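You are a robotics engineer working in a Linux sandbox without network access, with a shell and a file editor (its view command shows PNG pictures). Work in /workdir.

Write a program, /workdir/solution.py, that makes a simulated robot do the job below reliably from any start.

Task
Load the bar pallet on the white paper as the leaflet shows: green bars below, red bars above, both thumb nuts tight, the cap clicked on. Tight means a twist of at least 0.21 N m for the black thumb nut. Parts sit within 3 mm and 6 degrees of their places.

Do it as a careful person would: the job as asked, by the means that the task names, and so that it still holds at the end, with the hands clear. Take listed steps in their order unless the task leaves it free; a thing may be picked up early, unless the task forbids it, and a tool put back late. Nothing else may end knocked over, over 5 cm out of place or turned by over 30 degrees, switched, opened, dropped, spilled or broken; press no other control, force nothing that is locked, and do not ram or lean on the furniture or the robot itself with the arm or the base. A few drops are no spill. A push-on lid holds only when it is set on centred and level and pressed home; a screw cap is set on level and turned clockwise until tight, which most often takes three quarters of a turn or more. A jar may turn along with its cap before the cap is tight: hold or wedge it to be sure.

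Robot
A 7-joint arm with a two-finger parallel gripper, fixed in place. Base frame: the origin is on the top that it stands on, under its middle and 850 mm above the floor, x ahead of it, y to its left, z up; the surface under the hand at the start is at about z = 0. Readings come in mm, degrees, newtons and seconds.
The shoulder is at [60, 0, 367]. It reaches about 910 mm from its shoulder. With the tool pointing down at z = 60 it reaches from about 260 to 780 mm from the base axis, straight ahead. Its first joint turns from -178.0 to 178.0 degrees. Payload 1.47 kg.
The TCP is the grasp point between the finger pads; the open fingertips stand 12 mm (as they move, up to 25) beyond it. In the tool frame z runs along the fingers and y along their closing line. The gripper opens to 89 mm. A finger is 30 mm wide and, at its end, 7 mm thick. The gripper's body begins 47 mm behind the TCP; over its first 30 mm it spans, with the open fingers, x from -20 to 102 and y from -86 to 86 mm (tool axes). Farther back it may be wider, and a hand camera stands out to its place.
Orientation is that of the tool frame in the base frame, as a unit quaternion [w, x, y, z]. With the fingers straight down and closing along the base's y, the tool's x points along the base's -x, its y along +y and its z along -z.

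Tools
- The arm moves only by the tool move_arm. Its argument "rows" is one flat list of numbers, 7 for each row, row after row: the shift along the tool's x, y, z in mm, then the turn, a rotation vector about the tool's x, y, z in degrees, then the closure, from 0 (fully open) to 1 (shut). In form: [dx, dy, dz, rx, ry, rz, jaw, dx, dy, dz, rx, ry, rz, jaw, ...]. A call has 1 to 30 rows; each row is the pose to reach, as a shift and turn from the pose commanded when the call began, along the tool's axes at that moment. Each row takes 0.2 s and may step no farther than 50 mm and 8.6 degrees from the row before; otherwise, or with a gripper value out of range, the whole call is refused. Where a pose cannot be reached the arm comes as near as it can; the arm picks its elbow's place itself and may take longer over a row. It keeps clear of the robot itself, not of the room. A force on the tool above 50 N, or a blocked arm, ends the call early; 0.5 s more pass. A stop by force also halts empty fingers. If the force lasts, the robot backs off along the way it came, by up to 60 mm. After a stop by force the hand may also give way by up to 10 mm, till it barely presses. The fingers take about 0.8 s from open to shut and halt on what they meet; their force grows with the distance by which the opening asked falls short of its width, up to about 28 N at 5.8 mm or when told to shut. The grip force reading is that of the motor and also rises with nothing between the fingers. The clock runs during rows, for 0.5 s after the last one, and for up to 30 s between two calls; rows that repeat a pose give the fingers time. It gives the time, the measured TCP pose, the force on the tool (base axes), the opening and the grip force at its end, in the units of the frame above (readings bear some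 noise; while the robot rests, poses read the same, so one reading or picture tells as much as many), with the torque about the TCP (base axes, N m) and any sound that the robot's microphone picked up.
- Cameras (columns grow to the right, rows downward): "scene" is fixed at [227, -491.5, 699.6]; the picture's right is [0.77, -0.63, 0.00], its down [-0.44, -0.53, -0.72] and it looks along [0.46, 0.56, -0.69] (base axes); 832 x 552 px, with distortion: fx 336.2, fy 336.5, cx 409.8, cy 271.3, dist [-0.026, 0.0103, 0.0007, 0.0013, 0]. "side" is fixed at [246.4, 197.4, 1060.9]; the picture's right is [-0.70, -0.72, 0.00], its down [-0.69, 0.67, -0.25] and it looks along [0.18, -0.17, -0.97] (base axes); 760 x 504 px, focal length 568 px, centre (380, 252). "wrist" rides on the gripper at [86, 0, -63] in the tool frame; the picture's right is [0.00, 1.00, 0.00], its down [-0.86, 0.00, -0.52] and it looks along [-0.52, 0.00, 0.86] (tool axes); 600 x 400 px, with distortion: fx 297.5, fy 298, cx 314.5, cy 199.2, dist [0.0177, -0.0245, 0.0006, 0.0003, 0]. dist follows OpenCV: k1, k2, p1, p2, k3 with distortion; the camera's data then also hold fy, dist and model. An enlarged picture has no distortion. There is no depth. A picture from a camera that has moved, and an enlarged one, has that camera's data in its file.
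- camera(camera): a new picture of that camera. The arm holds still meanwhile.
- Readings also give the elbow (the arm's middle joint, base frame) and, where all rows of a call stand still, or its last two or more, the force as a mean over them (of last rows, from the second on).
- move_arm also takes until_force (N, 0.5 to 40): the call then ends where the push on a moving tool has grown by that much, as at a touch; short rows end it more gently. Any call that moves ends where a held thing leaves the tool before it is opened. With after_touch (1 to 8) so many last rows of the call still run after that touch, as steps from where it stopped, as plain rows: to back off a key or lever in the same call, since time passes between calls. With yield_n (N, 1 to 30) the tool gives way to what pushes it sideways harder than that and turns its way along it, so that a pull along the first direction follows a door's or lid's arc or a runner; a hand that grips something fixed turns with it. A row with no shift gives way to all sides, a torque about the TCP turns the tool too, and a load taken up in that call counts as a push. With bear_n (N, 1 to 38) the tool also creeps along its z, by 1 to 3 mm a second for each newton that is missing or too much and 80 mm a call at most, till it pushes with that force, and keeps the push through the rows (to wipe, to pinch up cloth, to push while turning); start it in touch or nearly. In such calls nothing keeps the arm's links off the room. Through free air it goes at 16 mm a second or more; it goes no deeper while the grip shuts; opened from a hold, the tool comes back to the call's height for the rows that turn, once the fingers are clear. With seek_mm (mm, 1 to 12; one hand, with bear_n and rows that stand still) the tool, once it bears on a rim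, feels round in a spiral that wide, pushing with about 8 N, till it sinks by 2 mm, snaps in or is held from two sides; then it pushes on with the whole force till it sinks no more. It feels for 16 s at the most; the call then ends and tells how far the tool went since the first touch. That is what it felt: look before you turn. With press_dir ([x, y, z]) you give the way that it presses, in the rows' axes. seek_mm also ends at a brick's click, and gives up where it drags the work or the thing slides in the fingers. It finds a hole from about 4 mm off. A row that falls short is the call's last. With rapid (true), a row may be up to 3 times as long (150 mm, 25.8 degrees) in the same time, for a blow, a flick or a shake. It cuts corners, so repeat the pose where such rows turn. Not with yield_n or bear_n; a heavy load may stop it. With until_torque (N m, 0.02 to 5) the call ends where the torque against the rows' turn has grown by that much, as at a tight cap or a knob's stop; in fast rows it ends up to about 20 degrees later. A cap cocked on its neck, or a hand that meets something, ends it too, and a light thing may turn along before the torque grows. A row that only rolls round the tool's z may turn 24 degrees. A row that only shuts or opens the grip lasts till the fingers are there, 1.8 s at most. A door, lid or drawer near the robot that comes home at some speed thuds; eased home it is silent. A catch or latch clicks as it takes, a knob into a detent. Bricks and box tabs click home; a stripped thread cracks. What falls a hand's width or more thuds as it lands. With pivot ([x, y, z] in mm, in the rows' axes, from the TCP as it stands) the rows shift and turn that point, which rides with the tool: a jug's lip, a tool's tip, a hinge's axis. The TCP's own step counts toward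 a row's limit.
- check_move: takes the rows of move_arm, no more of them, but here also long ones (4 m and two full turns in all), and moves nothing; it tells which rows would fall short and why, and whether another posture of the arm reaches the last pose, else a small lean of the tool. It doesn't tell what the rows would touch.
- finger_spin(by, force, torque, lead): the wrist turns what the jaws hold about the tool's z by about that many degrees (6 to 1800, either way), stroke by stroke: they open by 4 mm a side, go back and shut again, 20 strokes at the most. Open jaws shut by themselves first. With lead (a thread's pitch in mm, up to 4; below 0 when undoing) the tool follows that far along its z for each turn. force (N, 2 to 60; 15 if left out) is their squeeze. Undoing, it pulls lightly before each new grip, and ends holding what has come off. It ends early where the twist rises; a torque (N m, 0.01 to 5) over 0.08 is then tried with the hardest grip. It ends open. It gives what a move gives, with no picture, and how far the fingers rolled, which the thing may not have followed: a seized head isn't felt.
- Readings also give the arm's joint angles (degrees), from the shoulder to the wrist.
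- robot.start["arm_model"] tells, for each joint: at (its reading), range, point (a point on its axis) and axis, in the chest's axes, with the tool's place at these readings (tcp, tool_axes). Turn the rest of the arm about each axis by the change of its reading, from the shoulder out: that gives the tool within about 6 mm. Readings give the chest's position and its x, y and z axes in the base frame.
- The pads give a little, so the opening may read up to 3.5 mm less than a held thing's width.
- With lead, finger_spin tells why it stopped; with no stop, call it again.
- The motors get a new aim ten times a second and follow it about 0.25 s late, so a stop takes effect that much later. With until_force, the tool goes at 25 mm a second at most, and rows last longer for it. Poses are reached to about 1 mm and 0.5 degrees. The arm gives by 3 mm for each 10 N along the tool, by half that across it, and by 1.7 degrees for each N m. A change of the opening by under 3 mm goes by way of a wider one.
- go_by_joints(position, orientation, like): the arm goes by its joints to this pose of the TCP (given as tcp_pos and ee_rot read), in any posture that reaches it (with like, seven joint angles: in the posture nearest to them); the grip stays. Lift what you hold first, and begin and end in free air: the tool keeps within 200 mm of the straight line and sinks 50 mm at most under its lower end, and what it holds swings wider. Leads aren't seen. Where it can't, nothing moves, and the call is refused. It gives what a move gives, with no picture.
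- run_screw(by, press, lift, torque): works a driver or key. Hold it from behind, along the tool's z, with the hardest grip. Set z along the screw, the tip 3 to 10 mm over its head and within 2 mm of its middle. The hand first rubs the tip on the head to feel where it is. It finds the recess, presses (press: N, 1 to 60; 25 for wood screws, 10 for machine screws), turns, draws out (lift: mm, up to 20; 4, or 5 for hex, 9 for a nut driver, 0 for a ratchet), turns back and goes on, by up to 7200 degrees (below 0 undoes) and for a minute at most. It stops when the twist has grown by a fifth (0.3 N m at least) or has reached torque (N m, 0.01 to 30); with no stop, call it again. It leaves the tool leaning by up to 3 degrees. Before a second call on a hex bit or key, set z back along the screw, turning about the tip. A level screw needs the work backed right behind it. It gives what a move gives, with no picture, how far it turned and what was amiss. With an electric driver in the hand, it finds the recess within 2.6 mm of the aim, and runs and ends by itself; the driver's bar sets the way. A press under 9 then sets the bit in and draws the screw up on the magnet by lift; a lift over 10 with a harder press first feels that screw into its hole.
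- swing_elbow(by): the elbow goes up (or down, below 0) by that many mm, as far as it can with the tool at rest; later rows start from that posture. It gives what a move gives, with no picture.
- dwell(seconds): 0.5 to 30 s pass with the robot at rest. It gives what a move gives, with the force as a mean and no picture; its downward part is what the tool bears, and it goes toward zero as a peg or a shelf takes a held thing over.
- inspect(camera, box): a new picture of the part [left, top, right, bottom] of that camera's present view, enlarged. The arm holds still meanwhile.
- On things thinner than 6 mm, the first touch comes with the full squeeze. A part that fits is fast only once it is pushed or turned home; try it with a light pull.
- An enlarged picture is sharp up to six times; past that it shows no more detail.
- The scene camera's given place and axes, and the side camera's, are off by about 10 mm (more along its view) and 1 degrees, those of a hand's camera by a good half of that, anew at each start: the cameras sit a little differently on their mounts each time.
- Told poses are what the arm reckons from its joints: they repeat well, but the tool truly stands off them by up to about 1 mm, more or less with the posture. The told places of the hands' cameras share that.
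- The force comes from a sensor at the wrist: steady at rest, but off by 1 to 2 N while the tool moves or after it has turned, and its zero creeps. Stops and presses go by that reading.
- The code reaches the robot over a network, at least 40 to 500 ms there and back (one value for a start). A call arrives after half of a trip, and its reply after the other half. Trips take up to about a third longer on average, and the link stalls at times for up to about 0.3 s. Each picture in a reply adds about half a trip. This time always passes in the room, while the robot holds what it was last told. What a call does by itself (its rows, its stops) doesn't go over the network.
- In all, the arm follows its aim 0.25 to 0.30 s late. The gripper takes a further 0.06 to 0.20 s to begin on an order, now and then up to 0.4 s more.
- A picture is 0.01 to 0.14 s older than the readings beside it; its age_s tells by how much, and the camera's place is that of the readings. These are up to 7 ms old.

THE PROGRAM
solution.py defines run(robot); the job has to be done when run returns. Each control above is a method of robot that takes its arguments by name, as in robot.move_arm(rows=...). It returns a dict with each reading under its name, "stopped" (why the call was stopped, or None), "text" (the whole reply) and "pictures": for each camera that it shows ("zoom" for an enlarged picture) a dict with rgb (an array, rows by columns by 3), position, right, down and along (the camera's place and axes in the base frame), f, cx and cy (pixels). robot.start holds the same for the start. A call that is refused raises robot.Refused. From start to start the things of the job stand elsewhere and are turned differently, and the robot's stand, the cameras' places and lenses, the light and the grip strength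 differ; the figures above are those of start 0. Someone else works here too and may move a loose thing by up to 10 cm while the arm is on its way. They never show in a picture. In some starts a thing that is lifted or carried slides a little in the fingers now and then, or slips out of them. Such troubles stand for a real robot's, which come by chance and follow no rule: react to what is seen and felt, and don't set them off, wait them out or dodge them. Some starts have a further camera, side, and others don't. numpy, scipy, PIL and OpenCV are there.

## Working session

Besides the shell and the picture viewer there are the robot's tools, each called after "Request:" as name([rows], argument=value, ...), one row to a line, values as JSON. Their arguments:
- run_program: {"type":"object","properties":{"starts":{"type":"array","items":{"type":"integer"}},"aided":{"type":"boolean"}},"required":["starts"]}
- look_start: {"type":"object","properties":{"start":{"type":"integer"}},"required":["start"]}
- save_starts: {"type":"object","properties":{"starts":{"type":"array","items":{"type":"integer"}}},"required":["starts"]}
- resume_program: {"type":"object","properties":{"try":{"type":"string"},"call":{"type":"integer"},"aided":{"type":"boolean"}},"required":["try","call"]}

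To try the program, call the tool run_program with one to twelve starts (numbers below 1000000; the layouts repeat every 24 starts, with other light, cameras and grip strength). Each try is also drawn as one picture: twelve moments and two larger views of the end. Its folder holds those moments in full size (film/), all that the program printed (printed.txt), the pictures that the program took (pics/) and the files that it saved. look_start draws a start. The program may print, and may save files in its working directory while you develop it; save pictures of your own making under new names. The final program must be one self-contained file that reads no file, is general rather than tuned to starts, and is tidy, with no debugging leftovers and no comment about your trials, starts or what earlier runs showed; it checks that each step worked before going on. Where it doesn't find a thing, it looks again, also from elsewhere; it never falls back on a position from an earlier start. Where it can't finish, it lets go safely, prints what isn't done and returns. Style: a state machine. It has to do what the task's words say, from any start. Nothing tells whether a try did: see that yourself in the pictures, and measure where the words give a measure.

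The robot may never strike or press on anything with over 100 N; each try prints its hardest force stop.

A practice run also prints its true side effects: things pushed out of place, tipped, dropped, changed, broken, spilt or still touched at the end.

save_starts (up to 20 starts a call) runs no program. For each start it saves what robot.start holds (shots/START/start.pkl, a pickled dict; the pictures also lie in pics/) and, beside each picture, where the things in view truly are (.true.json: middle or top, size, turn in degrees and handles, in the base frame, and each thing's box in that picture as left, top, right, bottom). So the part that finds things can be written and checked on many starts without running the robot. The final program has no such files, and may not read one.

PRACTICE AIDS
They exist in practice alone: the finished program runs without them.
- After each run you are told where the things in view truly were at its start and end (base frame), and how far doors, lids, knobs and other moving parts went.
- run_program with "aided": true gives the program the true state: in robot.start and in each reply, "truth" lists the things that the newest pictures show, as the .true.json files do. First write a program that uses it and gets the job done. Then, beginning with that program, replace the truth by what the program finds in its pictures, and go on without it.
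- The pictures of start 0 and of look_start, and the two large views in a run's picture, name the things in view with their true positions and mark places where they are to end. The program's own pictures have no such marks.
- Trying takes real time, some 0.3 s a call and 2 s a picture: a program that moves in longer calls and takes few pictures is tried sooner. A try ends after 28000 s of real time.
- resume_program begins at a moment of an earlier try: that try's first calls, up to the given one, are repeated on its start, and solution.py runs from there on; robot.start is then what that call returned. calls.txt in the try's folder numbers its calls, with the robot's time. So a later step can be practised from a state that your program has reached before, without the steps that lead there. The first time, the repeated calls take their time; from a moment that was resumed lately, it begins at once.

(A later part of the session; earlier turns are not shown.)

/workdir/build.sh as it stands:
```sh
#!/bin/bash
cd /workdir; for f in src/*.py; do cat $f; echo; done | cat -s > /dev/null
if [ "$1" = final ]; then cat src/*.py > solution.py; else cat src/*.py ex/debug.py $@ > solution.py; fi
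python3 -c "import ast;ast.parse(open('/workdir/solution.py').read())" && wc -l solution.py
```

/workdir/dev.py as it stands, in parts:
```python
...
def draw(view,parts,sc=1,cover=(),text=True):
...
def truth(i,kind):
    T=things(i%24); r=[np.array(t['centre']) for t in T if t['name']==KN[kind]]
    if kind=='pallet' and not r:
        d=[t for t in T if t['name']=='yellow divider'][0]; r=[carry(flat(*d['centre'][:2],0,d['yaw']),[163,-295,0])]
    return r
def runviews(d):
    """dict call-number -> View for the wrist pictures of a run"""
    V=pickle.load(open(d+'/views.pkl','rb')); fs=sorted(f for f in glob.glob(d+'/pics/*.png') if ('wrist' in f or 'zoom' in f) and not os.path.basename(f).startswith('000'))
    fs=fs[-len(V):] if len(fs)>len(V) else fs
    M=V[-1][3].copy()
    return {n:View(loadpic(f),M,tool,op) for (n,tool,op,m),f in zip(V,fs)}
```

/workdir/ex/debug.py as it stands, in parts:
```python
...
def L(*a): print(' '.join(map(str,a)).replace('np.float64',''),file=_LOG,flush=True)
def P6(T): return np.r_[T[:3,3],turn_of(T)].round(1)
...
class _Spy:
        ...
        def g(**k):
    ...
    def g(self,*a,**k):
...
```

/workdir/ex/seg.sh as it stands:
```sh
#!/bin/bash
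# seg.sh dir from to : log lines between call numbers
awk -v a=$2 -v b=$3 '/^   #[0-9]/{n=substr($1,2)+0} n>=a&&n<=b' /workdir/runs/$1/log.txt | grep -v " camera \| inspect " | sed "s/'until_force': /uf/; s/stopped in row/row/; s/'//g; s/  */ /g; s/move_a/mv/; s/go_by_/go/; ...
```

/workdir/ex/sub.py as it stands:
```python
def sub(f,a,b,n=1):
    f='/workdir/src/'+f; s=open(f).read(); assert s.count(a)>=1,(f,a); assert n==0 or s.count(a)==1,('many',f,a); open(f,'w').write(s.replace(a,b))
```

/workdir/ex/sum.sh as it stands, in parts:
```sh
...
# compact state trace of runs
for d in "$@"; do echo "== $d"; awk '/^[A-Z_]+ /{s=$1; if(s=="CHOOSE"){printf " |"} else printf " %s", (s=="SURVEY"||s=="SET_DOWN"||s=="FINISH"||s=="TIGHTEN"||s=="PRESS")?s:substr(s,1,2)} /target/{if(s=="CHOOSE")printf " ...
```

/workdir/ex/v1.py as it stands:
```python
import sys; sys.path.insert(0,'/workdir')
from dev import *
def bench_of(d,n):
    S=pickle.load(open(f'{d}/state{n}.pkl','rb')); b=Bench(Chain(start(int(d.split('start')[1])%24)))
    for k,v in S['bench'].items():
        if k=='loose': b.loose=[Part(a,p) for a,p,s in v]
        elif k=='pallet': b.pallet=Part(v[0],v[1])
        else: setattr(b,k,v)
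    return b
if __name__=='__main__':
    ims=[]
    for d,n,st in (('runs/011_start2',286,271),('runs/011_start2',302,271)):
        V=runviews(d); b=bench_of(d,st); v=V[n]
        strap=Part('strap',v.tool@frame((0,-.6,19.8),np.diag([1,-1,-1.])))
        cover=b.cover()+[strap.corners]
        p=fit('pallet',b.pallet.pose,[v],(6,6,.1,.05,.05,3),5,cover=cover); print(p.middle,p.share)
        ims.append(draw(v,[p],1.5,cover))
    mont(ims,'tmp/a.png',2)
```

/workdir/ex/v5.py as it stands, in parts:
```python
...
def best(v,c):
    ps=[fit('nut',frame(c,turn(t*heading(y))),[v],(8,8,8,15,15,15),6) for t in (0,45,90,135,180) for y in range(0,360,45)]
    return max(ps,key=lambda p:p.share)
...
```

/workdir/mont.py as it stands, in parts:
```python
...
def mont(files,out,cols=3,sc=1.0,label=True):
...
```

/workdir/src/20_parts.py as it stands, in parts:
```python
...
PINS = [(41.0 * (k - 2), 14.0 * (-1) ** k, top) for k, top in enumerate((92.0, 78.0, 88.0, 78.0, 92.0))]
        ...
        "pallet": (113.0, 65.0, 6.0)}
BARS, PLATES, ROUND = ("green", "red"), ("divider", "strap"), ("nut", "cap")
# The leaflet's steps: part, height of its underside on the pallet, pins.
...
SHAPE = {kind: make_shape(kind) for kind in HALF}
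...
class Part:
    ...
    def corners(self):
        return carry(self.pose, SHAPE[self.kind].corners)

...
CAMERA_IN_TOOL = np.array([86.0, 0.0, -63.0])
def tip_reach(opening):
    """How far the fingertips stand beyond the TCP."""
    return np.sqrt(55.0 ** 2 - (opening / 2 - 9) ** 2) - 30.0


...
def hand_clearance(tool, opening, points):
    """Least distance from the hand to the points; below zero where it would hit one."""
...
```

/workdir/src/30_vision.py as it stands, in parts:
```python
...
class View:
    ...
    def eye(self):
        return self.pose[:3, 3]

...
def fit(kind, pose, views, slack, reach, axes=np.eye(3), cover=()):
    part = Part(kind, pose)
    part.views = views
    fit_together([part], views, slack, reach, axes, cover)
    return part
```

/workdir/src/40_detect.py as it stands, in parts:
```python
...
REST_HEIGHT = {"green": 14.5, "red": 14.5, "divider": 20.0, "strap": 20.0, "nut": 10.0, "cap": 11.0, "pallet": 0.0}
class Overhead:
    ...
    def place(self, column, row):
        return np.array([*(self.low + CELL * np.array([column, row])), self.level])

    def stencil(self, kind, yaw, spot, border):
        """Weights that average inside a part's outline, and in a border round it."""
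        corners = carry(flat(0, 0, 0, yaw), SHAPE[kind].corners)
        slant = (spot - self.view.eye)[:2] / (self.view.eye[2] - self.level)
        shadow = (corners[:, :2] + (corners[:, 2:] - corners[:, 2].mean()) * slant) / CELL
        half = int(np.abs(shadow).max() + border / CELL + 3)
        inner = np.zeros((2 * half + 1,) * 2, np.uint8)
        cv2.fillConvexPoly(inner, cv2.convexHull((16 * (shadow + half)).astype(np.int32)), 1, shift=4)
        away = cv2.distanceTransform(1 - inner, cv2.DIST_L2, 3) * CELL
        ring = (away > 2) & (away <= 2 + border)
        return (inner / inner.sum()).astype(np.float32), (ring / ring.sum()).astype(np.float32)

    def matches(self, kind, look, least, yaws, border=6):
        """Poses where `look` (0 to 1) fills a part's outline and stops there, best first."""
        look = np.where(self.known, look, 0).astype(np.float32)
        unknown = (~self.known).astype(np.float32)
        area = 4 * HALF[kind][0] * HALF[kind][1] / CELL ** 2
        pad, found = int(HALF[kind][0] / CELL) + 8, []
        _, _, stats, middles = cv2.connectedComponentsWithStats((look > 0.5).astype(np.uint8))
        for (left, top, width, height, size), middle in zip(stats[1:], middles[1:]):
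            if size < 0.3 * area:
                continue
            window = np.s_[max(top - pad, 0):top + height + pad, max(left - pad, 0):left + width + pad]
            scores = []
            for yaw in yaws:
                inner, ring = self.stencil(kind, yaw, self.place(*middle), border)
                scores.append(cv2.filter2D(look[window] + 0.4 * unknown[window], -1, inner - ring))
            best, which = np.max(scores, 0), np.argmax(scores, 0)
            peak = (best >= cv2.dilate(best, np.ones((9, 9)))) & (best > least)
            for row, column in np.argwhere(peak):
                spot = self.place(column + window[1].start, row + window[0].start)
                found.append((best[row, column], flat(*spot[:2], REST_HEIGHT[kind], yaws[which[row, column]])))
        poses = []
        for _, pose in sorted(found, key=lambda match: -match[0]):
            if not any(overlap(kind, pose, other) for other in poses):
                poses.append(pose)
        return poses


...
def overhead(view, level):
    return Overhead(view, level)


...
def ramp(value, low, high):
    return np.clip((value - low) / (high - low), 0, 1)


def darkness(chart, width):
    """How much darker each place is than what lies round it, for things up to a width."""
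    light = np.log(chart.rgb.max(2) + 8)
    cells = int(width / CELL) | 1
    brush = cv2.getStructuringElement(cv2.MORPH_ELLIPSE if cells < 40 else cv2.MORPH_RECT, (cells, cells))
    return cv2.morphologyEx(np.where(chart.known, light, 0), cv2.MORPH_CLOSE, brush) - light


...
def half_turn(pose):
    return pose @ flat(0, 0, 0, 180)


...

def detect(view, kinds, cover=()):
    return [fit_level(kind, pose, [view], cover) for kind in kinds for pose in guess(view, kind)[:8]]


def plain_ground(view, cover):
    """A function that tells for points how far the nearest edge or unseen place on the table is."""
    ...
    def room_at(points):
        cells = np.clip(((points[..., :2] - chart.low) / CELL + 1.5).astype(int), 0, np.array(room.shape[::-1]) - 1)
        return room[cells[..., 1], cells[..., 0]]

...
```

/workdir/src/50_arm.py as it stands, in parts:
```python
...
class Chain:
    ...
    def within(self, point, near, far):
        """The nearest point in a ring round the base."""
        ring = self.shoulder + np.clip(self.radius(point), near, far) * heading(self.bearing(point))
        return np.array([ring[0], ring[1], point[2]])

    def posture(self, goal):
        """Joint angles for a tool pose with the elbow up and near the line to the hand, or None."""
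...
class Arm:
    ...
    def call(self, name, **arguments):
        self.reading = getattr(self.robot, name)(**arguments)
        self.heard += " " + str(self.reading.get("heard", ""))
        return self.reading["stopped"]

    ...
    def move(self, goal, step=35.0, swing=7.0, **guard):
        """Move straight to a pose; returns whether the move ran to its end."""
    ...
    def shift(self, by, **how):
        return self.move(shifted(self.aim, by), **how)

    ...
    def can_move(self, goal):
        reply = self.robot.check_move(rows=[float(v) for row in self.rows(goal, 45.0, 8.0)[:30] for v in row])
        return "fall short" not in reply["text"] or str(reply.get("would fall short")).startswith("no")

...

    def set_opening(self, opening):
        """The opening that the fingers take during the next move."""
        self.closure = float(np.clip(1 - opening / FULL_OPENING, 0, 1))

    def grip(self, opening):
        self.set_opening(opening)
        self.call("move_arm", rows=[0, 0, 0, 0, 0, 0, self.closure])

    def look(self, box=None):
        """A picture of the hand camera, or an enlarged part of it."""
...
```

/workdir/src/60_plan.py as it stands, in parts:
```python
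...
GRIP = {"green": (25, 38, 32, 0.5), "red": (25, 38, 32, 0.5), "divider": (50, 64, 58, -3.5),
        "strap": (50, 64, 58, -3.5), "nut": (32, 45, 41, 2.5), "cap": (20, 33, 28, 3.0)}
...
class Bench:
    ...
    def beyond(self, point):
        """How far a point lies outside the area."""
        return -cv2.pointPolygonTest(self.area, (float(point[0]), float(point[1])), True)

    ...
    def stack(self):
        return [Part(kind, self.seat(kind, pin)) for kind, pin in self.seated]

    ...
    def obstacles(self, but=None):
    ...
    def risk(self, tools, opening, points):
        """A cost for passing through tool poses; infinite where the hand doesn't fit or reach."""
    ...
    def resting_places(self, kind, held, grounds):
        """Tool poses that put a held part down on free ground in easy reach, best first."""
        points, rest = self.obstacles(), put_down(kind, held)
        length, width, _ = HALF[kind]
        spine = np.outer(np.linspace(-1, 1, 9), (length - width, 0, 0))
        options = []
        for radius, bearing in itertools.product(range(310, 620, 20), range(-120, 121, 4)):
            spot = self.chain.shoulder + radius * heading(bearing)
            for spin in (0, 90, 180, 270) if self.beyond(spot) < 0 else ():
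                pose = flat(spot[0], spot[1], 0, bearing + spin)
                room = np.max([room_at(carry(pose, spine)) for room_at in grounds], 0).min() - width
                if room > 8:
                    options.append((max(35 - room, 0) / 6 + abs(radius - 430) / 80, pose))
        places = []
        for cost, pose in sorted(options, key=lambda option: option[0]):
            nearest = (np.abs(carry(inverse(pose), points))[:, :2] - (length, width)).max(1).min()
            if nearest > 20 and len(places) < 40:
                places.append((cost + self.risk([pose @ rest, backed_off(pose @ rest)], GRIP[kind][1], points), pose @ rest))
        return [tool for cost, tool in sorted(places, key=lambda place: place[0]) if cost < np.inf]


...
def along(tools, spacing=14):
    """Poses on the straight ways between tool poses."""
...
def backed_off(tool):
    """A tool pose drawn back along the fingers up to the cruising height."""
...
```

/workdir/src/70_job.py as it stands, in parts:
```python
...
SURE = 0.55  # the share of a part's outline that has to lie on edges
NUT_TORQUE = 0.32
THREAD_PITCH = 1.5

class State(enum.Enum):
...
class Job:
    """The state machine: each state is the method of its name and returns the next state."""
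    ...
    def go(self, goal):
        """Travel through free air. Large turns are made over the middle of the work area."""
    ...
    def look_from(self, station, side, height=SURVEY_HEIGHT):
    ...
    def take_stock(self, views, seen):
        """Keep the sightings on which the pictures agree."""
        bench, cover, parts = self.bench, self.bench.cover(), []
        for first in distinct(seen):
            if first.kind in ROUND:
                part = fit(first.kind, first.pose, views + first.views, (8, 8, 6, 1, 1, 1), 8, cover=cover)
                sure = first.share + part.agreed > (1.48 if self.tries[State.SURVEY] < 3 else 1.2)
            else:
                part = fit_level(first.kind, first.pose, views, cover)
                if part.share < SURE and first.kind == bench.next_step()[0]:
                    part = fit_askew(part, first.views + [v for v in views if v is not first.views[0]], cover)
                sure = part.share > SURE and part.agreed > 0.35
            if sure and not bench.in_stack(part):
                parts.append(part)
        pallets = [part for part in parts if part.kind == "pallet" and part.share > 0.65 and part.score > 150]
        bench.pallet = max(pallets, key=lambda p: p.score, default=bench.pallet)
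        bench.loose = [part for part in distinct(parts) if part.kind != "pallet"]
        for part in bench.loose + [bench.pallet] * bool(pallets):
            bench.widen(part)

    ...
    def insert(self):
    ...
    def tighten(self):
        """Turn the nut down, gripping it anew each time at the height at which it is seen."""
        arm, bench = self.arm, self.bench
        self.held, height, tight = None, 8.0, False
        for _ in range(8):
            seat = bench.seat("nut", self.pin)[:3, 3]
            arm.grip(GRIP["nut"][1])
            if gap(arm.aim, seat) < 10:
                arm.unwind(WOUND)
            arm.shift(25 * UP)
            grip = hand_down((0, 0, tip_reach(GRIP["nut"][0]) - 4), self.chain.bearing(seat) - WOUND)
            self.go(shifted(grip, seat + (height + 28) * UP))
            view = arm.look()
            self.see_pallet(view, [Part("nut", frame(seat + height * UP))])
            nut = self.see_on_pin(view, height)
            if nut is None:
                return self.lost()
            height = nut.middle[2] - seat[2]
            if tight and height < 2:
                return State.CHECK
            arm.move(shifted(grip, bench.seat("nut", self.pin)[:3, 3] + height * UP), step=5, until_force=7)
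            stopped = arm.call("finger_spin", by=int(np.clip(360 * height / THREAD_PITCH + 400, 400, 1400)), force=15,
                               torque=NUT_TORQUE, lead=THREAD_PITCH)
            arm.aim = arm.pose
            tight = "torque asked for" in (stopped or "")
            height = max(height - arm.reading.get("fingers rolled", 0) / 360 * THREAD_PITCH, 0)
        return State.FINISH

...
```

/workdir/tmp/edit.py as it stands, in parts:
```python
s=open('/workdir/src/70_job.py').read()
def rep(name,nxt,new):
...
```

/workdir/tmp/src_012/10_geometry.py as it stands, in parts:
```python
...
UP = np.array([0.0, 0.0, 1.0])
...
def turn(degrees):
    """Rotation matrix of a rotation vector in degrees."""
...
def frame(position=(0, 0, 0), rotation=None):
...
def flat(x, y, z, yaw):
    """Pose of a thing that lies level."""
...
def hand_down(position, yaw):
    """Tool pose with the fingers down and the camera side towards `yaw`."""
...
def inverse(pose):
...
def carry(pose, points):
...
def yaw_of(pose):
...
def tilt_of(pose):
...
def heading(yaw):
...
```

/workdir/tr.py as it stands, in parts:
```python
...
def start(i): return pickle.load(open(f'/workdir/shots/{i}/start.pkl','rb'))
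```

```bash
cd /workdir && for s in 2 3 5 9 15 17; do echo "== $s  first: $(grep -m1 'mount' runs/014_start$s/log.txt | sed 's/.*pallet//') last: $(grep '  pallet True' runs/014_start$s/log.txt | tail -1)"; sed -n '/NUTTEST/,$p' runs/014_start$s/log.txt | grep "finger " | sed "s/.*'torque': \([0-9.]*\).*'fingers rolled': \([-0-9.]*\).*/\1:\2/" | tr '\n' ' '; echo; done; ex/seg.sh 014_start13 95 130 170
```

```text
== 2  first:  ('[217.5 352.6  -0. ] y90.1 t0.1', (0.91), 794) last:   pallet True [215.4 353.7   0.2] y88.6 t0.1 0.51
0.12:-1.0 0.18:-1.0 0.24:0.0 0.3:-25.0 0.36:-25.0 0.42:20.0 0.55:60.0 0.7:60.0 0.9:60.0 
== 3  first:  ('[218.  252.5   0. ] y90.1 t0.2', (0.92), 782) last:   pallet True [221.9 255.9   0.1] y88.8 t0.1 0.65
0.12:-1.0 0.18:-1.0 0.24:-1.0 0.3:-25.0 0.36:-25.0 0.42:1.0 0.55:60.0 0.7:60.0 0.9:60.0 
== 5  first:  None last:   pallet True [473.  162.9  -0.9] y36.5 t0.2 0.66
0.12:0.0 0.18:-1.0 0.24:-1.0 0.3:-25.0 0.36:-25.0 0.42:26.0 0.55:60.0 0.7:60.0 0.9:60.0 
== 9  first:  ('[ 452.3 -218.3   -0.2] y0.0 t0.1', (0.94), 834) last:   pallet True [ 451.3 -216.8   -0.1] y1.2 t0.0 0.7
0.12:-1.0 0.18:-1.0 0.24:-25.0 0.3:-25.0 0.36:-25.0 0.42:1.0 0.55:60.0 0.7:60.0 0.9:60.0 
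== 15  first:  ('[218.  250.9  -0.5] y90.1 t0.1', (0.92), 792) last:   pallet True [224.3 249.4  -0.5] y80.3 t0.1 0.74
0.12:0.0 0.18:-1.0 0.24:-1.0 0.3:-25.0 0.36:-25.0 0.42:1.0 0.55:1.0 0.7:60.0 0.9:40.0 
== 17  first:  ('[218.6 352.4  -0.4] y90.0 t0.0', (0.94), 833) last:   pallet True [218.9 354.3  -0.3] y90.3 t0.0 0.94
0.12:0.0 0.18:-1.0 0.24:-13.0 0.3:-25.0 0.36:-25.0 0.42:21.0 0.55:60.0 0.7:60.0 0.9:60.0 
 #95 144s go [241.7 107.5 164.4] F [-0.1 -0.3 -0.1] o 32.4 [ 24 -23 0 168 10 49 19] 
 target green [214.8 109.9 16.8] y178.2 t0.2 0.69 tool [194.4 110.5 42. ] y-1.8 t8.2 cpu 2.5
PICK green
 #98 149s mv [212. 110.2 164.4] F [ 0.3 -0.1 0.1] o 38.3 
 #99 151s mv [200.6 110.4 83. ] F [-0.4 0.1 0. ] o 38.3 
 #101 154s mv [194.1 111. 41.4] F [ 0.5 0.2 -0.4] o 38.3 {uf7} 
 #102 155s mv [194. 110.9 41.4] F [-0.2 -0.1 -0.3] o 24.8 
 #103 156s mv [198.3 110.7 71.1] F [ 0.2 -0.1 -1.8] o 24.8 
 #104 158s mv [211.9 110.1 164.1] F [ 0.3 0.1 -1.8] o 24.8 
ALIGN green
SET_DOWN green
 #105 160s go [300.2 160.6 199.9] F [ 0.3 0. -1.8] o 24.8 [ 33 -24 1 163 1 40 18] 
 #106 162s go [217.2 446. 299.8] F [ 0.4 0.2 -2. ] o 24.8 [ 62 2 8 119 0 59 90] 
 held [23.7 0.2 21.8 -1.3 10. -0.4] 0.79
SET_DOWN green
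 #109 168s go [353.5 151.1 300.2] F [ 0.1 -0.2 -1.8] o 24.8 [ 28 -26 0 146 0 60 -90] 
 held [22.3 0. 21.7 -1.3 9.9 -0.3] 0.81
SET_DOWN green
 #112 174s go [353.2 151.3 300.1] F [ 0. -0.2 -1.8] o 24.8 [ 26 -26 1 146 1 60 89] 
 held [23.5 0. 21.7 -1.3 9.8 -0.4] 0.78
SET_DOWN green
 #115 180s go [216.9 446.6 300.2] F [ 0.7 -0.2 -2.4] o 24.8 [ 60 2 10 119 0 59 -89] 
 held [23.4 -0.8 21.2 -0.9 7.4 0.2] 0.81
SET_DOWN green
 #118 186s go [216.9 445.7 299.8] F [ 0.1 -0.6 -2.2] o 24.8 [ 60 2 11 119 0 59 90] 
 held [23.8 0.3 21.8 -0.5 10. -0.3] 0.79
SET_DOWN green
 #121 192s go [352.9 151. 299.8] F [ 0.5 -0.4 -2.2] o 24.8 [ 28 -26 0 147 0 59 -89] 
 held [22.3 -0.6 21.9 -0.6 9.9 -0.3] 0.85
SET_DOWN green
 #124 198s go [353.5 151.1 300. ] F [ 0.3 -0.4 -2.3] o 24.8 [ 26 -26 2 146 1 60 89] 
 held [23.8 -0.2 21.6 -0.6 9.8 -0.4] 0.81
SET_DOWN green
 #127 203s go [217.1 446.3 300.3] F [ 0.5 0.3 -2.5] o 24.8 [ 60 2 11 119 0 58 -90] 
 held [23.7 -0.6 21.2 -0.5 7.5 0.2] 0.81
SET_DOWN green
 #130 210s go [216.9 445.8 300. ] F [ 0.3 -0.1 -2.1] o 24.8 [ 60 2 11 119 -1 59 91] 
```

```bash
cd /workdir && for s in 3 15 17; do echo == $s; awk '/^TIGHTEN/{f=1} /^CHECK/{f=0} /NUTTEST/{exit} f' runs/014_start$s/log.txt | grep "finger\|on pin\|pallet" | sed "s/'//g; s/  */ /g; s/force: 15, torque: 0.32, lead: 1.5//" | cut -c1-200; done
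```

```text
== 3
 pallet True [222.4 256. 0. ] y88.6 t0.1 0.78
 on pin 9.0 ((1.0), [0.6, 0.6])
 #443 874s finger [210.2 339.2 111.8] F [ 0. -0.1 0.2] o 47.3 {by: 1400, } [123 16 -53 148 33 26 175] {fingers rolled: 1180.0, strokes: 7}
 pallet True [222.3 255.9 0. ] y88.6 t0.1 0.85
 on pin 4.1 ((0.99), [0.7, 0.6])
 #453 952s finger [209.4 339. 107.2] F [ 0.4 -0.2 0. ] o 47.6 {by: 1374, } [114 14 -44 148 26 24 148] STOP the twist at the wrist rose to the torque asked for {fingers rolled: 960.0, strokes: 7}
 pallet True [222.3 255.9 0. ] y88.6 t0.1 0.84
 on pin 0.1 ((0.98), [0.9, 0.7])
 pallet True [222.1 256.5 0. ] y88.7 t0.1 0.86
 on pin 9.5 ((0.98), [0.0, 0.4])
 #496 1078s finger [206.8 175. 109.8] F [ 0. 0. -0.2] o 46.3 {by: 1400, } [ 29 -14 30 176 25 18 55] {fingers rolled: 1050.0, strokes: 7}
 pallet True [222. 256.5 0. ] y88.8 t0.1 0.85
 on pin 5.1 ((0.98), [0.2, 0.5])
 #506 1155s finger [205.7 175.6 107. ] F [0.1 0. 0.1] o 46.8 {by: 1400, } [ 27 -13 32 176 26 17 65] {fingers rolled: 1060.0, strokes: 7}
 pallet True [221.8 256.5 0. ] y88.8 t0.1 0.79
 on pin 0.8 ((0.98), [0.1, 0.4])
 #516 1194s finger [206.4 174.8 106.9] F [0. 0. 0.2] o 47.6 {by: 604, } [ 51 -12 -1 177 -1 15 -75] STOP the twist at the wrist rose to the torque asked for {fingers rolled: 87.0, strokes: 4}
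 pallet True [222.2 257.1 0. ] y88.9 t0.1 0.8
 on pin 0.4 ((0.97), [0.1, 0.4])
== 15
 pallet True [218.6 250.9 -0.5] y89.8 t0.1 0.75
 on pin 9.2 ((0.99), [0.8, 0.7])
 #387 585s finger [204.9 335.1 110.7] F [-0.2 0.3 -0.2] o 48.1 {by: 1400, } [ 60 8 6 150 0 22 160] {fingers rolled: 1140.0, strokes: 7}
 pallet True [218.6 251.2 -0.5] y89.7 t0.1 0.78
 on pin 4.4 ((1.0), [0.8, 0.7])
 #397 668s finger [205. 335. 106.2] F [-0.1 0.2 -0.1] o 46.8 {by: 1400, } [ 43 10 21 151 -13 20 29] STOP the twist at the wrist rose to the torque asked for {fingers rolled: 1038.0, strokes: 8}
 pallet True [214.9 250. -0.5] y87.3 t0.1 0.91
 on pin 0.3 ((0.98), [0.4, 0.1])
 pallet True [225.4 252.4 -0.5] y83.0 t0.1 0.84
 on pin 9.3 ((0.98), [-0.4, 0.8])
 #442 806s finger [201.2 172.4 114.7] F [-0.2 -0.2 0.1] o 45.5 {by: 1400, } [ 61 -17 -15 178 -12 19 -83] {fingers rolled: 470.0, strokes: 8}
 pallet True [226.1 251.4 -0.5] y82.3 t0.1 0.77
 on pin 6.9 ((0.98), [-0.2, 0.6])
 #452 874s finger [200.5 172.4 110.2] F [0. 0.1 0.3] o 46.4 {by: 1400, } [ 55 -15 -6 178 -5 17 -56] {fingers rolled: 560.0, strokes: 7}
 pallet True [226.2 251.3 -0.5] y82.0 t0.1 0.84
 on pin 4.9 ((0.99), [-0.3, 0.7])
 #462 945s finger [197.2 172.1 109.1] F [ 0.1 0.1 -0.2] o 47.5 {by: 1400, } [ 41 -15 15 178 14 17 -38] {fingers rolled: 650.0, strokes: 7}
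 pallet True [222.1 250.3 -0.5] y82.3 t0.1 0.9
 on pin 2.2 ((0.98), [-0.1, 0.8])
 #472 1012s finger [196. 172.6 105.2] F [0. 0.1 0.1] o 47.5 {by: 925, } [ 42 -13 14 178 14 16 -53] STOP the twist at the wrist rose to the torque asked for {fingers rolled: 481.0, strokes: 7}
 pallet True [223.9 250. -0.5] y81.0 t0.1 0.8
 on pin 0.1 ((0.99), [0.4, 1.1])
== 17
 pallet True [218.8 353.6 -0.3] y90.0 t0.0 0.91
 on pin 8.4 ((0.99), [0.4, 0.1])
 #415 742s finger [204.7 436. 109.6] F [-0.3 -0.1 0.2] o 46.2 {by: 1400, } [ 98 23 -25 130 20 30 176] {fingers rolled: 1170.0, strokes: 7}
 pallet True [219. 353.6 -0.3] y89.9 t0.0 0.87
 on pin 4.0 ((0.98), [0.6, 0.4])
 #425 828s finger [204.8 436.8 107.2] F [ 0. -0.7 -0.2] o 47.7 {by: 1351, } [ 59 22 12 130 -10 29 32] STOP the twist at the wrist rose to the torque asked for {fingers rolled: 1039.0, strokes: 8}
 pallet True [218.5 353.5 -0.3] y90.0 t0.0 0.93
 on pin -0.4 ((0.98), [0.5, 0.2])
 pallet True [218. 354.9 -0.3] y90.6 t0.0 0.84
 on pin 9.6 ((0.91), [-0.1, 1.2])
 #496 991s finger [204.1 271.8 110.4] F [ 0.1 -0.4 0. ] o 47.4 {by: 1400, } [ 35 0 27 163 -1 17 152] {fingers rolled: 1130.0, strokes: 7}
 pallet True [218.1 354.8 -0.3] y90.6 t0.0 0.77
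 on pin 4.4 ((0.92), [-0.9, 0.8])
 #506 1068s finger [204.1 271.5 103.9] F [-0.1 -0.3 0.4] o 47.7 {by: 1400, } [ 41 2 20 162 -2 16 151] {fingers rolled: 1130.0, strokes: 7}
 pallet True [218.1 353.9 -0.3] y90.7 t0.0 0.82
 on pin -0.0 ((0.99), [0.3, 0.8])
 #516 1094s finger [204.7 271. 106. ] F [ 0.1 0. -0.3] o 45.5 {by: 400, } [ 59 1 2 162 0 17 -56] STOP the twist at the wrist rose to the torque asked for {fingers rolled: 11.0, strokes: 2}
 pallet True [218.2 353.9 -0.3] y90.8 t0.0 0.82
 on pin -0.4 ((0.98), [0.2, 0.6])
```

```bash
cd /workdir; ls runs/014_start13/state*; cat > ex/s1.py <<'E'
import sys; sys.path.insert(0,'/workdir'); sys.path.insert(0,'/workdir/ex')
from v1 import *
d='runs/014_start13'; V=runviews(d); n=sorted(int(f.split('state')[1][:-4]) for f in glob.glob(d+'/state*'))[-1]; b=bench_of(d,n)
sv=[v for k,v in V.items() if v.width==600 and v.focal[0]<320][:6]; print(list(V)[:20])
G=[plain_ground(v,[]) for v in sv]
x,y=np.meshgrid(np.arange(0,760,2.),np.arange(-200,760,2.)); P=np.stack([x,y],-1)
R=np.max([g(P) for g in G],0)
im=cv2.applyColorMap(np.clip(R*4,0,255).astype(np.uint8),cv2.COLORMAP_JET)
cv2.polylines(im,[((b.area-(0,-200))/2).astype(np.int32)],True,(255,255,255),1)
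for p in b.loose+[b.pallet]: cv2.polylines(im,[cv2.convexHull(((p.corners[:,:2]-(0,-200))/2).astype(np.int32))],True,(0,0,0),1)
ims=[im[::-1]]+[np.clip(sv[k].rgb,0,255).astype(np.uint8)[...,::-1] for k in (0,2)]
cv2.imwrite('tmp/a.png',np.hstack([cv2.resize(i,None,fx=400/i.shape[0],fy=400/i.shape[0]) for i in ims]))
held=frame((23.7,.2,21.8),turn((-1.3,10,-.4)))@inverse(hand_down((0,0,0),0))
print(len(b.resting_places('green',held,G)))
E
python3 ex/s1.py
```

```text
runs/014_start13/state50.pkl
runs/014_start13/state72.pkl
runs/014_start13/state93.pkl
[7, 8, 11, 12, 13, 14, 17, 20, 23, 24, 27, 28, 29, 30, 33, 43, 50, 54, 65, 72]
0
```

View /workdir/tmp/a.png

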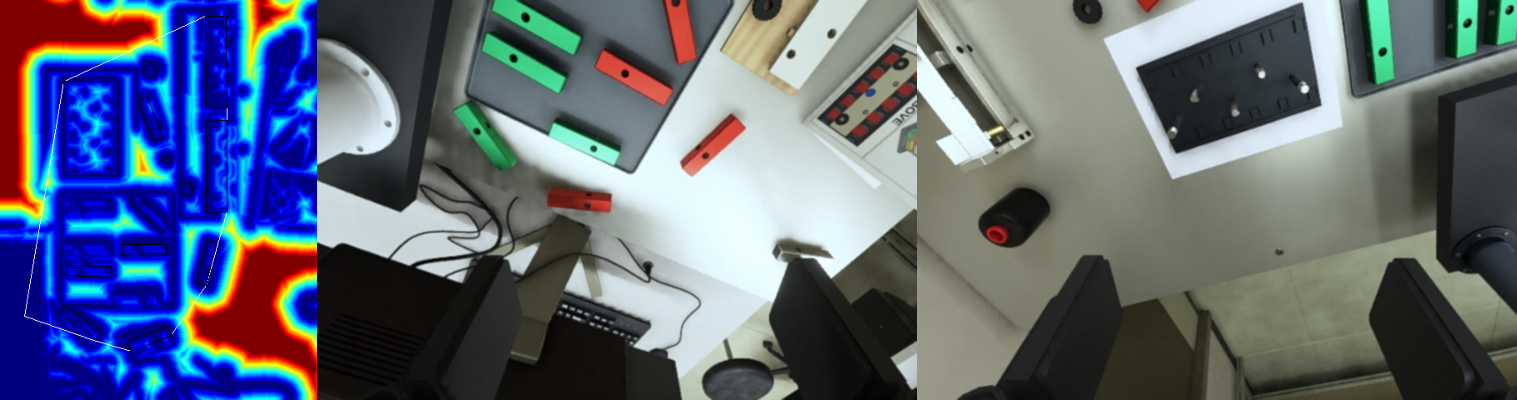

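```bash
cd /workdir && python3 - <<'E'
import sys; sys.path.insert(0,'ex')
from sub import sub
sub('60_plan.py','''        for radius, bearing in itertools.product(range(310, 620, 20), range(-120, 121, 4)):
            spot = self.chain.shoulder + radius * heading(bearing)
            for spin in (0, 90, 180, 270) if self.beyond(spot) < 0 else ():
                pose = flat(spot[0], spot[1], 0, bearing + spin)
                room = np.max([room_at(carry(pose, spine)) for room_at in grounds], 0).min() - width
                if room > 8:
                    options.append((max(35 - room, 0) / 6 + abs(radius - 430) / 80, pose))
        places = []
        for cost, pose in sorted(options, key=lambda option: option[0]):
            nearest = (np.abs(carry(inverse(pose), points))[:, :2] - (length, width)).max(1).min()
            if nearest > 20 and len(places) < 40:
                places.append((cost + self.risk([pose @ rest, backed_off(pose @ rest)], GRIP[kind][1], points), pose @ rest))
        return [tool for cost, tool in sorted(places, key=lambda place: place[0]) if cost < np.inf]
''','''        for radius, bearing in itertools.product(range(270, 660, 20), range(-120, 121, 3)):
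            spot = self.chain.shoulder + radius * heading(bearing)
            out = max(self.beyond(spot), 0)
            for spin in range(0, 360, 45) if out < 70 else ():
                pose = flat(spot[0], spot[1], 0, bearing + spin)
                room = np.max([room_at(carry(pose, spine)) for room_at in grounds], 0).min() - width
                if room > 6 + out / 2:
                    options.append((max(35 - room, 0) / 6 + abs(radius - 430) / 80 + out / 25, pose))
        places = []
        for cost, pose in sorted(options, key=lambda option: option[0])[:600]:
            nearest = (np.abs(carry(inverse(pose), points))[:, :2] - (length, width)).max(1).min()
            if nearest > 16 and len(places) < 40:
                cost += self.risk([pose @ rest, backed_off(pose @ rest)], GRIP[kind][1], points)
                places += [(cost, pose @ rest)] * bool(cost < np.inf)
        return [tool for _, tool in sorted(places, key=lambda place: place[0])]
''')
sub('70_job.py','''            stopped = arm.call("finger_spin", by=int(np.clip(360 * height / THREAD_PITCH + 400, 400, 1400)), force=15,
                               torque=NUT_TORQUE, lead=THREAD_PITCH)
            arm.aim = arm.pose
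            tight = "torque asked for" in (stopped or "")
            height = max(height - arm.reading.get("fingers rolled", 0) / 360 * THREAD_PITCH, 0)
''','''            snug = arm.spin(np.clip(360 * height / THREAD_PITCH + 400, 400, 1500), SNUG_TORQUE, THREAD_PITCH)
            height = max(height - arm.reading.get("fingers rolled", 0) / 360 * THREAD_PITCH, 0)
            # The last strokes are short, because little more than this twist turns the pallet along.
            tight = snug and any(arm.spin(12, torque, 0) for torque in NUT_TORQUES)
''')
sub('70_job.py',"NUT_TORQUE = 0.32\n","SNUG_TORQUE = 0.2\nNUT_TORQUES = (0.37, 0.35, 0.32)\n")
sub('50_arm.py','''    def set_opening(self''','''    def spin(self, degrees, torque, lead):
        """Turn what stands between the fingers clockwise; returns whether the twist rose to the torque."""
        stopped = self.call("finger_spin", by=int(degrees), force=15, torque=torque, **({"lead": lead} if lead else {}))
        self.aim = self.pose
        return "torque asked for" in (stopped or "")

    def set_opening(self''')
E
cat >> ex/s1.py <<'E'
t=time.time(); R=b.resting_places('green',held,G); print([r[:3,3].round() for r in R[:6]],time.time()-t)
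E
python3 ex/s1.py | tail -2
cat > ex/t2.py <<'E'
import sys; sys.path.insert(0,'/workdir')
from dev import *
ims=[]
for s in (6,12):
    V=runviews(f'runs/014_start{s}'); sv=[(k,v) for k,v in V.items() if v.focal[0]<320][:6]
    for k,v in sv: im=np.clip(v.rgb,0,255).astype(np.uint8)[...,::-1].copy(); cv2.putText(im,f'{s} {k} {v.tool[:3,3].round()}',(4,20),0,.7,(0,255,255),2); ims.append(cv2.resize(im,(390,260),interpolation=cv2.INTER_AREA))
mont(ims,'tmp/a.png',4)
E
python3 ex/t2.py
```

```text
21
[array([339., 361.,  38.]), array([333., 400.,  38.]), array([341., 333.,  38.]), array([328., 345.,  38.]), array([381., 336.,  38.]), array([321., 383.,  38.])] 1.117903232574463
```

View /workdir/tmp/a.png

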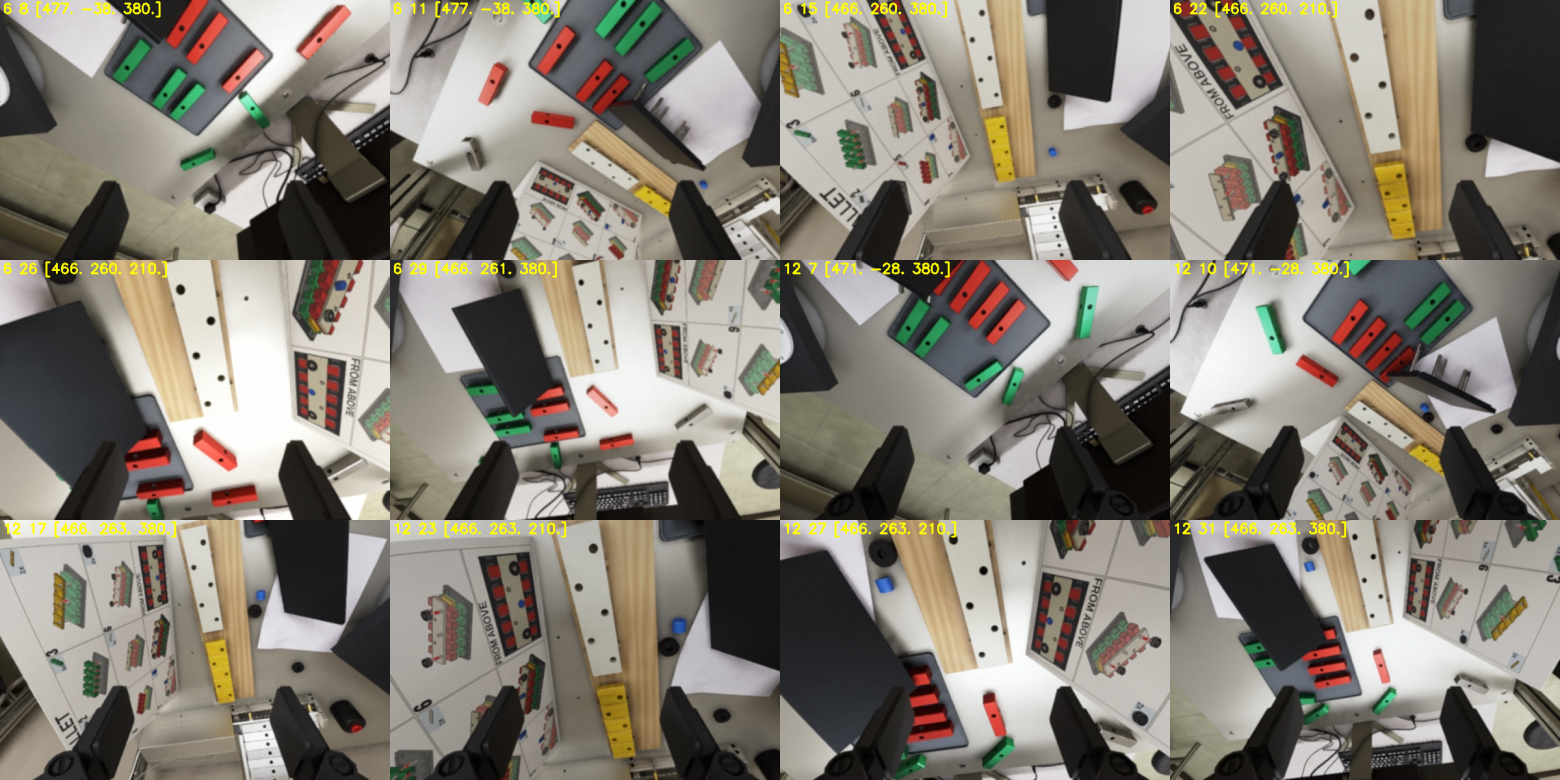

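```bash
cd /workdir && python3 - <<'E'
import sys; sys.path.insert(0,'ex')
from sub import sub
sub('40_detect.py','''    def stencil(self, kind, yaw, spot, border):
        """Weights that average inside a part's outline, and in a border round it."""
        corners = carry(flat(0, 0, 0, yaw), SHAPE[kind].corners)
''','''    def stencil(self, kind, pose, spot, border):
        """Weights that average inside a part's outline, and in a border round it."""
        corners = carry(pose, SHAPE[kind].corners)
''')
sub('40_detect.py','def matches(self, kind, look, least, yaws, border=6):','def matches(self, kind, look, least, yaws, border=6, lie=np.eye(4)):')
sub('40_detect.py','self.stencil(kind, yaw, self.place(*middle), border)','self.stencil(kind, flat(0, 0, 0, yaw) @ lie, self.place(*middle), border)')
sub('40_detect.py','''                spot = self.place(column + window[1].start, row + window[0].start)
                found.append((best[row, column], flat(*spot[:2], REST_HEIGHT[kind], yaws[which[row, column]])))
''','''                x, y, _ = self.place(column + window[1].start, row + window[0].start)
                found.append((best[row, column], flat(x, y, REST_HEIGHT[kind], yaws[which[row, column]]) @ lie))
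''')
sub('40_detect.py','''def detect(view, kinds, cover=()):''','''def find_tipped_pallet(views):
    """The pallet where it has tipped over a long edge on to the tips of its pins, or None."""
    slack, starts = (8, 8, 4, 3, 3, 6), []
    for view in views:
        chart = overhead(view, TIPPED[2, 3])
        for pose in chart.matches("pallet", ramp(darkness(chart, 190), 0.5, 0.9), 0.5, np.arange(0, 360, 8), 12, TIPPED)[:2]:
            starts += [pose, flat(*pose[:2, 3], 0, yaw_of(pose) + 180) @ TIPPED]
    rough = [fit("pallet", pose, views, slack, 16) for pose in starts]
    fine = [fit("pallet", pose, views, slack, 5) for part in sorted(rough, key=lambda p: -p.score)[:3]
            for pose in (part.pose, half_turn(part.pose))]
    return max((part for part in fine if part.share > 0.6 and part.agreed > 0.4), key=lambda p: p.score, default=None)


def detect(view, kinds, cover=()):''')
sub('20_parts.py','''BARS, PLATES, ROUND =''','''TIPPED = frame((0, 0, 61), turn((-123, 0, 0)))  # how the pallet lies when it has fallen on to its pins
BARS, PLATES, ROUND =''')
E
cat > ex/t3.py <<'E'
import sys; sys.path.insert(0,'/workdir')
from dev import *
ims=[]
for s in (6,8,12,16,21):
    V=runviews(f'runs/014_start{s}'); sv=[v for k,v in V.items() if v.focal[0]<320]
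    for r in range(0,24,12):
        t=time.time(); p=find_tipped_pallet(sv[r:r+6])
        if p is None: print(s,r,None); continue
        o=fit('pallet',half_turn(p.pose),sv[r:r+6],(8,8,4,3,3,6),3)
        print(s,r,carry(p.pose,(0,0,46)).round(1),'yaw %.1f tilt %.1f'%(yaw_of(p.pose),tilt_of(p.pose)),'y down' if p.pose[2,1]<0 else 'y up','xz %.3f'%p.pose[2,0],'low %.1f'%p.corners[:,2].min(),[round(carry(p.pose,q)[2]) for q in PINS],round(p.share,2),round(p.agreed,2),round(p.score),round(o.score),'%.1fs'%(time.time()-t),truth(s,'pallet') if s in(6,8,21) else '')
        if r==0 and s in (6,12,16): ims+=[draw(sv[k],[p],1)[:, :] for k in (1,5)]
mont(ims,'tmp/a.png',3)
E
python3 ex/t3.py
```

```text
6 0 [333.7 103.5  48.2] yaw 132.3 tilt 122.0 y down xz 0.059 low 5.5 [7, 41, 14, 46, 17] 0.73 0.61 288 225 2.8s [array([335., 104.,  49.])]
6 12 [333.9 103.9  48. ] yaw 132.5 tilt 121.9 y down xz 0.056 low 5.5 [7, 41, 14, 45, 16] 0.69 0.53 292 247 3.0s [array([335., 104.,  49.])]
8 0 None
8 12 [322.5 116.9  49. ] yaw 124.6 tilt 123.4 y down xz -0.152 low -1.8 [25, 49, 14, 37, 0] 0.75 0.53 169 102 2.6s [array([322., 115.,  53.])]
12 0 [308.4  94.   49.6] yaw 147.0 tilt 122.7 y down xz -0.143 low -1.0 [25, 50, 15, 38, 1] 0.76 0.66 339 281 3.1s 
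12 12 [308.2  94.1  49.8] yaw 147.0 tilt 122.7 y down xz -0.143 low -0.9 [25, 50, 16, 38, 2] 0.77 0.55 364 294 4.2s 
16 0 [332.   97.1  53.2] yaw 121.7 tilt 123.2 y down xz -0.184 low -0.9 [32, 55, 19, 40, 2] 0.73 0.64 311 262 3.6s 
16 12 [331.9  97.1  53. ] yaw 121.7 tilt 123.4 y down xz -0.184 low -0.9 [31, 54, 18, 39, 1] 0.75 0.53 320 286 3.8s 
21 0 [316.6  89.1  51.3] yaw 143.3 tilt 122.9 y down xz -0.150 low 0.2 [27, 52, 17, 39, 2] 0.73 0.61 330 277 2.8s [array([318.,  89.,  53.])]
21 12 [316.8  89.1  51. ] yaw 143.6 tilt 123.2 y down xz -0.153 low -0.1 [27, 51, 16, 39, 2] 0.84 0.71 344 234 3.3s [array([318.,  89.,  53.])]
```

```bash
cd /workdir; python3 - <<'E'
import sys; sys.path.insert(0,'ex')
from sub import sub
sub('40_detect.py',"slack, starts = (8, 8, 4, 3, 3, 6), []","slack, starts = (8, 8, 6, 6, 6, 6), []")
sub('70_job.py','''        bench.pallet = max(pallets, key=lambda p: p.score, default=bench.pallet)
''','''        bench.pallet = max(pallets, key=lambda p: p.score, default=bench.pallet) or find_tipped_pallet(views)
''')
sub('70_job.py',"for part in bench.loose + [bench.pallet] * bool(pallets):","for part in bench.loose + [bench.pallet] * bool(bench.pallet):")
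E
cat > ex/h1.py <<'E'

def pin_grasp(pin, angle, side, depth=9, down=11):
    x, y, top = PINS[pin]
    rotation = turn((angle, 0, 0)) @ hand_down((0, 0, 0), side)[:3, :3]
    return frame((x, y, top - down), rotation) @ frame((0, 0, depth - tip_reach(10)))

def _choose(self):
    arm,bench=self.arm,self.bench; P=bench.pallet
    st=self.chain.within(P.middle,300,520); bench.stations[1:]=[st]
    views=[self.look_from(st,s,300) for s in (-90,90,150)]
    P=bench.pallet=fit('pallet',P.pose,views,(5,5,5,3,3,3),5); L('pallet',P6(P.pose),P.share,P.agreed)
    pts=bench.obstacles(); opts=[]
    for pin in (1,3):
        own=np.linalg.norm(carry(inverse(P.pose),pts)[:,:2]-PINS[pin][:2],axis=1)<6
        for lean in (0,5,10,15,20,25):
            tool=P.pose@pin_grasp(pin,tilt_of(P.pose)-lean,90)
            c=bench.risk([tool,backed_off(tool)],24,pts[~own]); j=self.chain.posture(tool)
            L('  opt',pin,lean,round(c,1),round(hand_clearance(tool,24,pts[~own]),1),j if j is None else j.round())
            opts.append((c-lean/30,pin,lean,tool))
    c,pin,lean,tool=min(opts,key=lambda o:o[0])
    if c==np.inf: return State.END
    arm.grip(24); self.go(backed_off(tool)); v=arm.look()
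    P=bench.pallet=fit('pallet',P.pose,views+[v],(3,3,3,2,2,2),3); L('pallet',P6(P.pose),P.share,P.agreed)
    tool=P.pose@pin_grasp(pin,tilt_of(P.pose)-lean,90)
    arm.move(backed_off(tool)); arm.move(tool,step=5,until_force=6); arm.look(); arm.grip(0)
    held=inverse(arm.pose)@P.pose; pad=frame((0,0,16))
    def see():
        nonlocal held
        v=arm.look(); arm.robot.camera(camera='scene'); T=arm.pose
        best=max((fit('pallet',T@pad@frame(rotation=turn((0,a,0)))@inverse(pad)@held,[v],(5,3,5,4,6,4),6,T[:3,:3]) for a in range(-100,101,10)),key=lambda p:p.score)
        L('  see tilt %.1f'%tilt_of(best.pose),'rel',P6(inverse(held)@inverse(T)@best.pose),round(best.share,2),round(best.score),'low %.1f'%best.corners[:,2].min(),'F',arm.force,'T',np.array(arm.reading['torque'])*10)
    see()
    for k in range(4):
        arm.shift(25*UP,step=5,until_force=25); see()
    axis=arm.aim[:3,1]
    for k in range(4):
        goal=arm.aim@pad@frame(rotation=turn((0,18,0)))@inverse(pad)
        if carry(goal,CAMERA_IN_TOOL)[2]<carry(arm.aim,CAMERA_IN_TOOL)[2]: goal=arm.aim@pad@frame(rotation=turn((0,-18,0)))@inverse(pad)
        if not arm.can_move(goal): L('cannot'); break
        arm.move(goal,swing=3); L('  lean',180-tilt_of(arm.aim),arm.joints); see()
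    return State.END
Job.choose=_choose
E
./build.sh ex/h1.py; python3 -c "
from tr import start
print(start(6)['arm_model']['range'])"
```

```text
1767 solution.py
[[-175.0, 175.0], [-116.0, 118.0], [-175.0, 175.0], [-3.0, 181.0], [-175.0, 175.0], [-95.0, 178.0], [-175.0, 175.0]]
```

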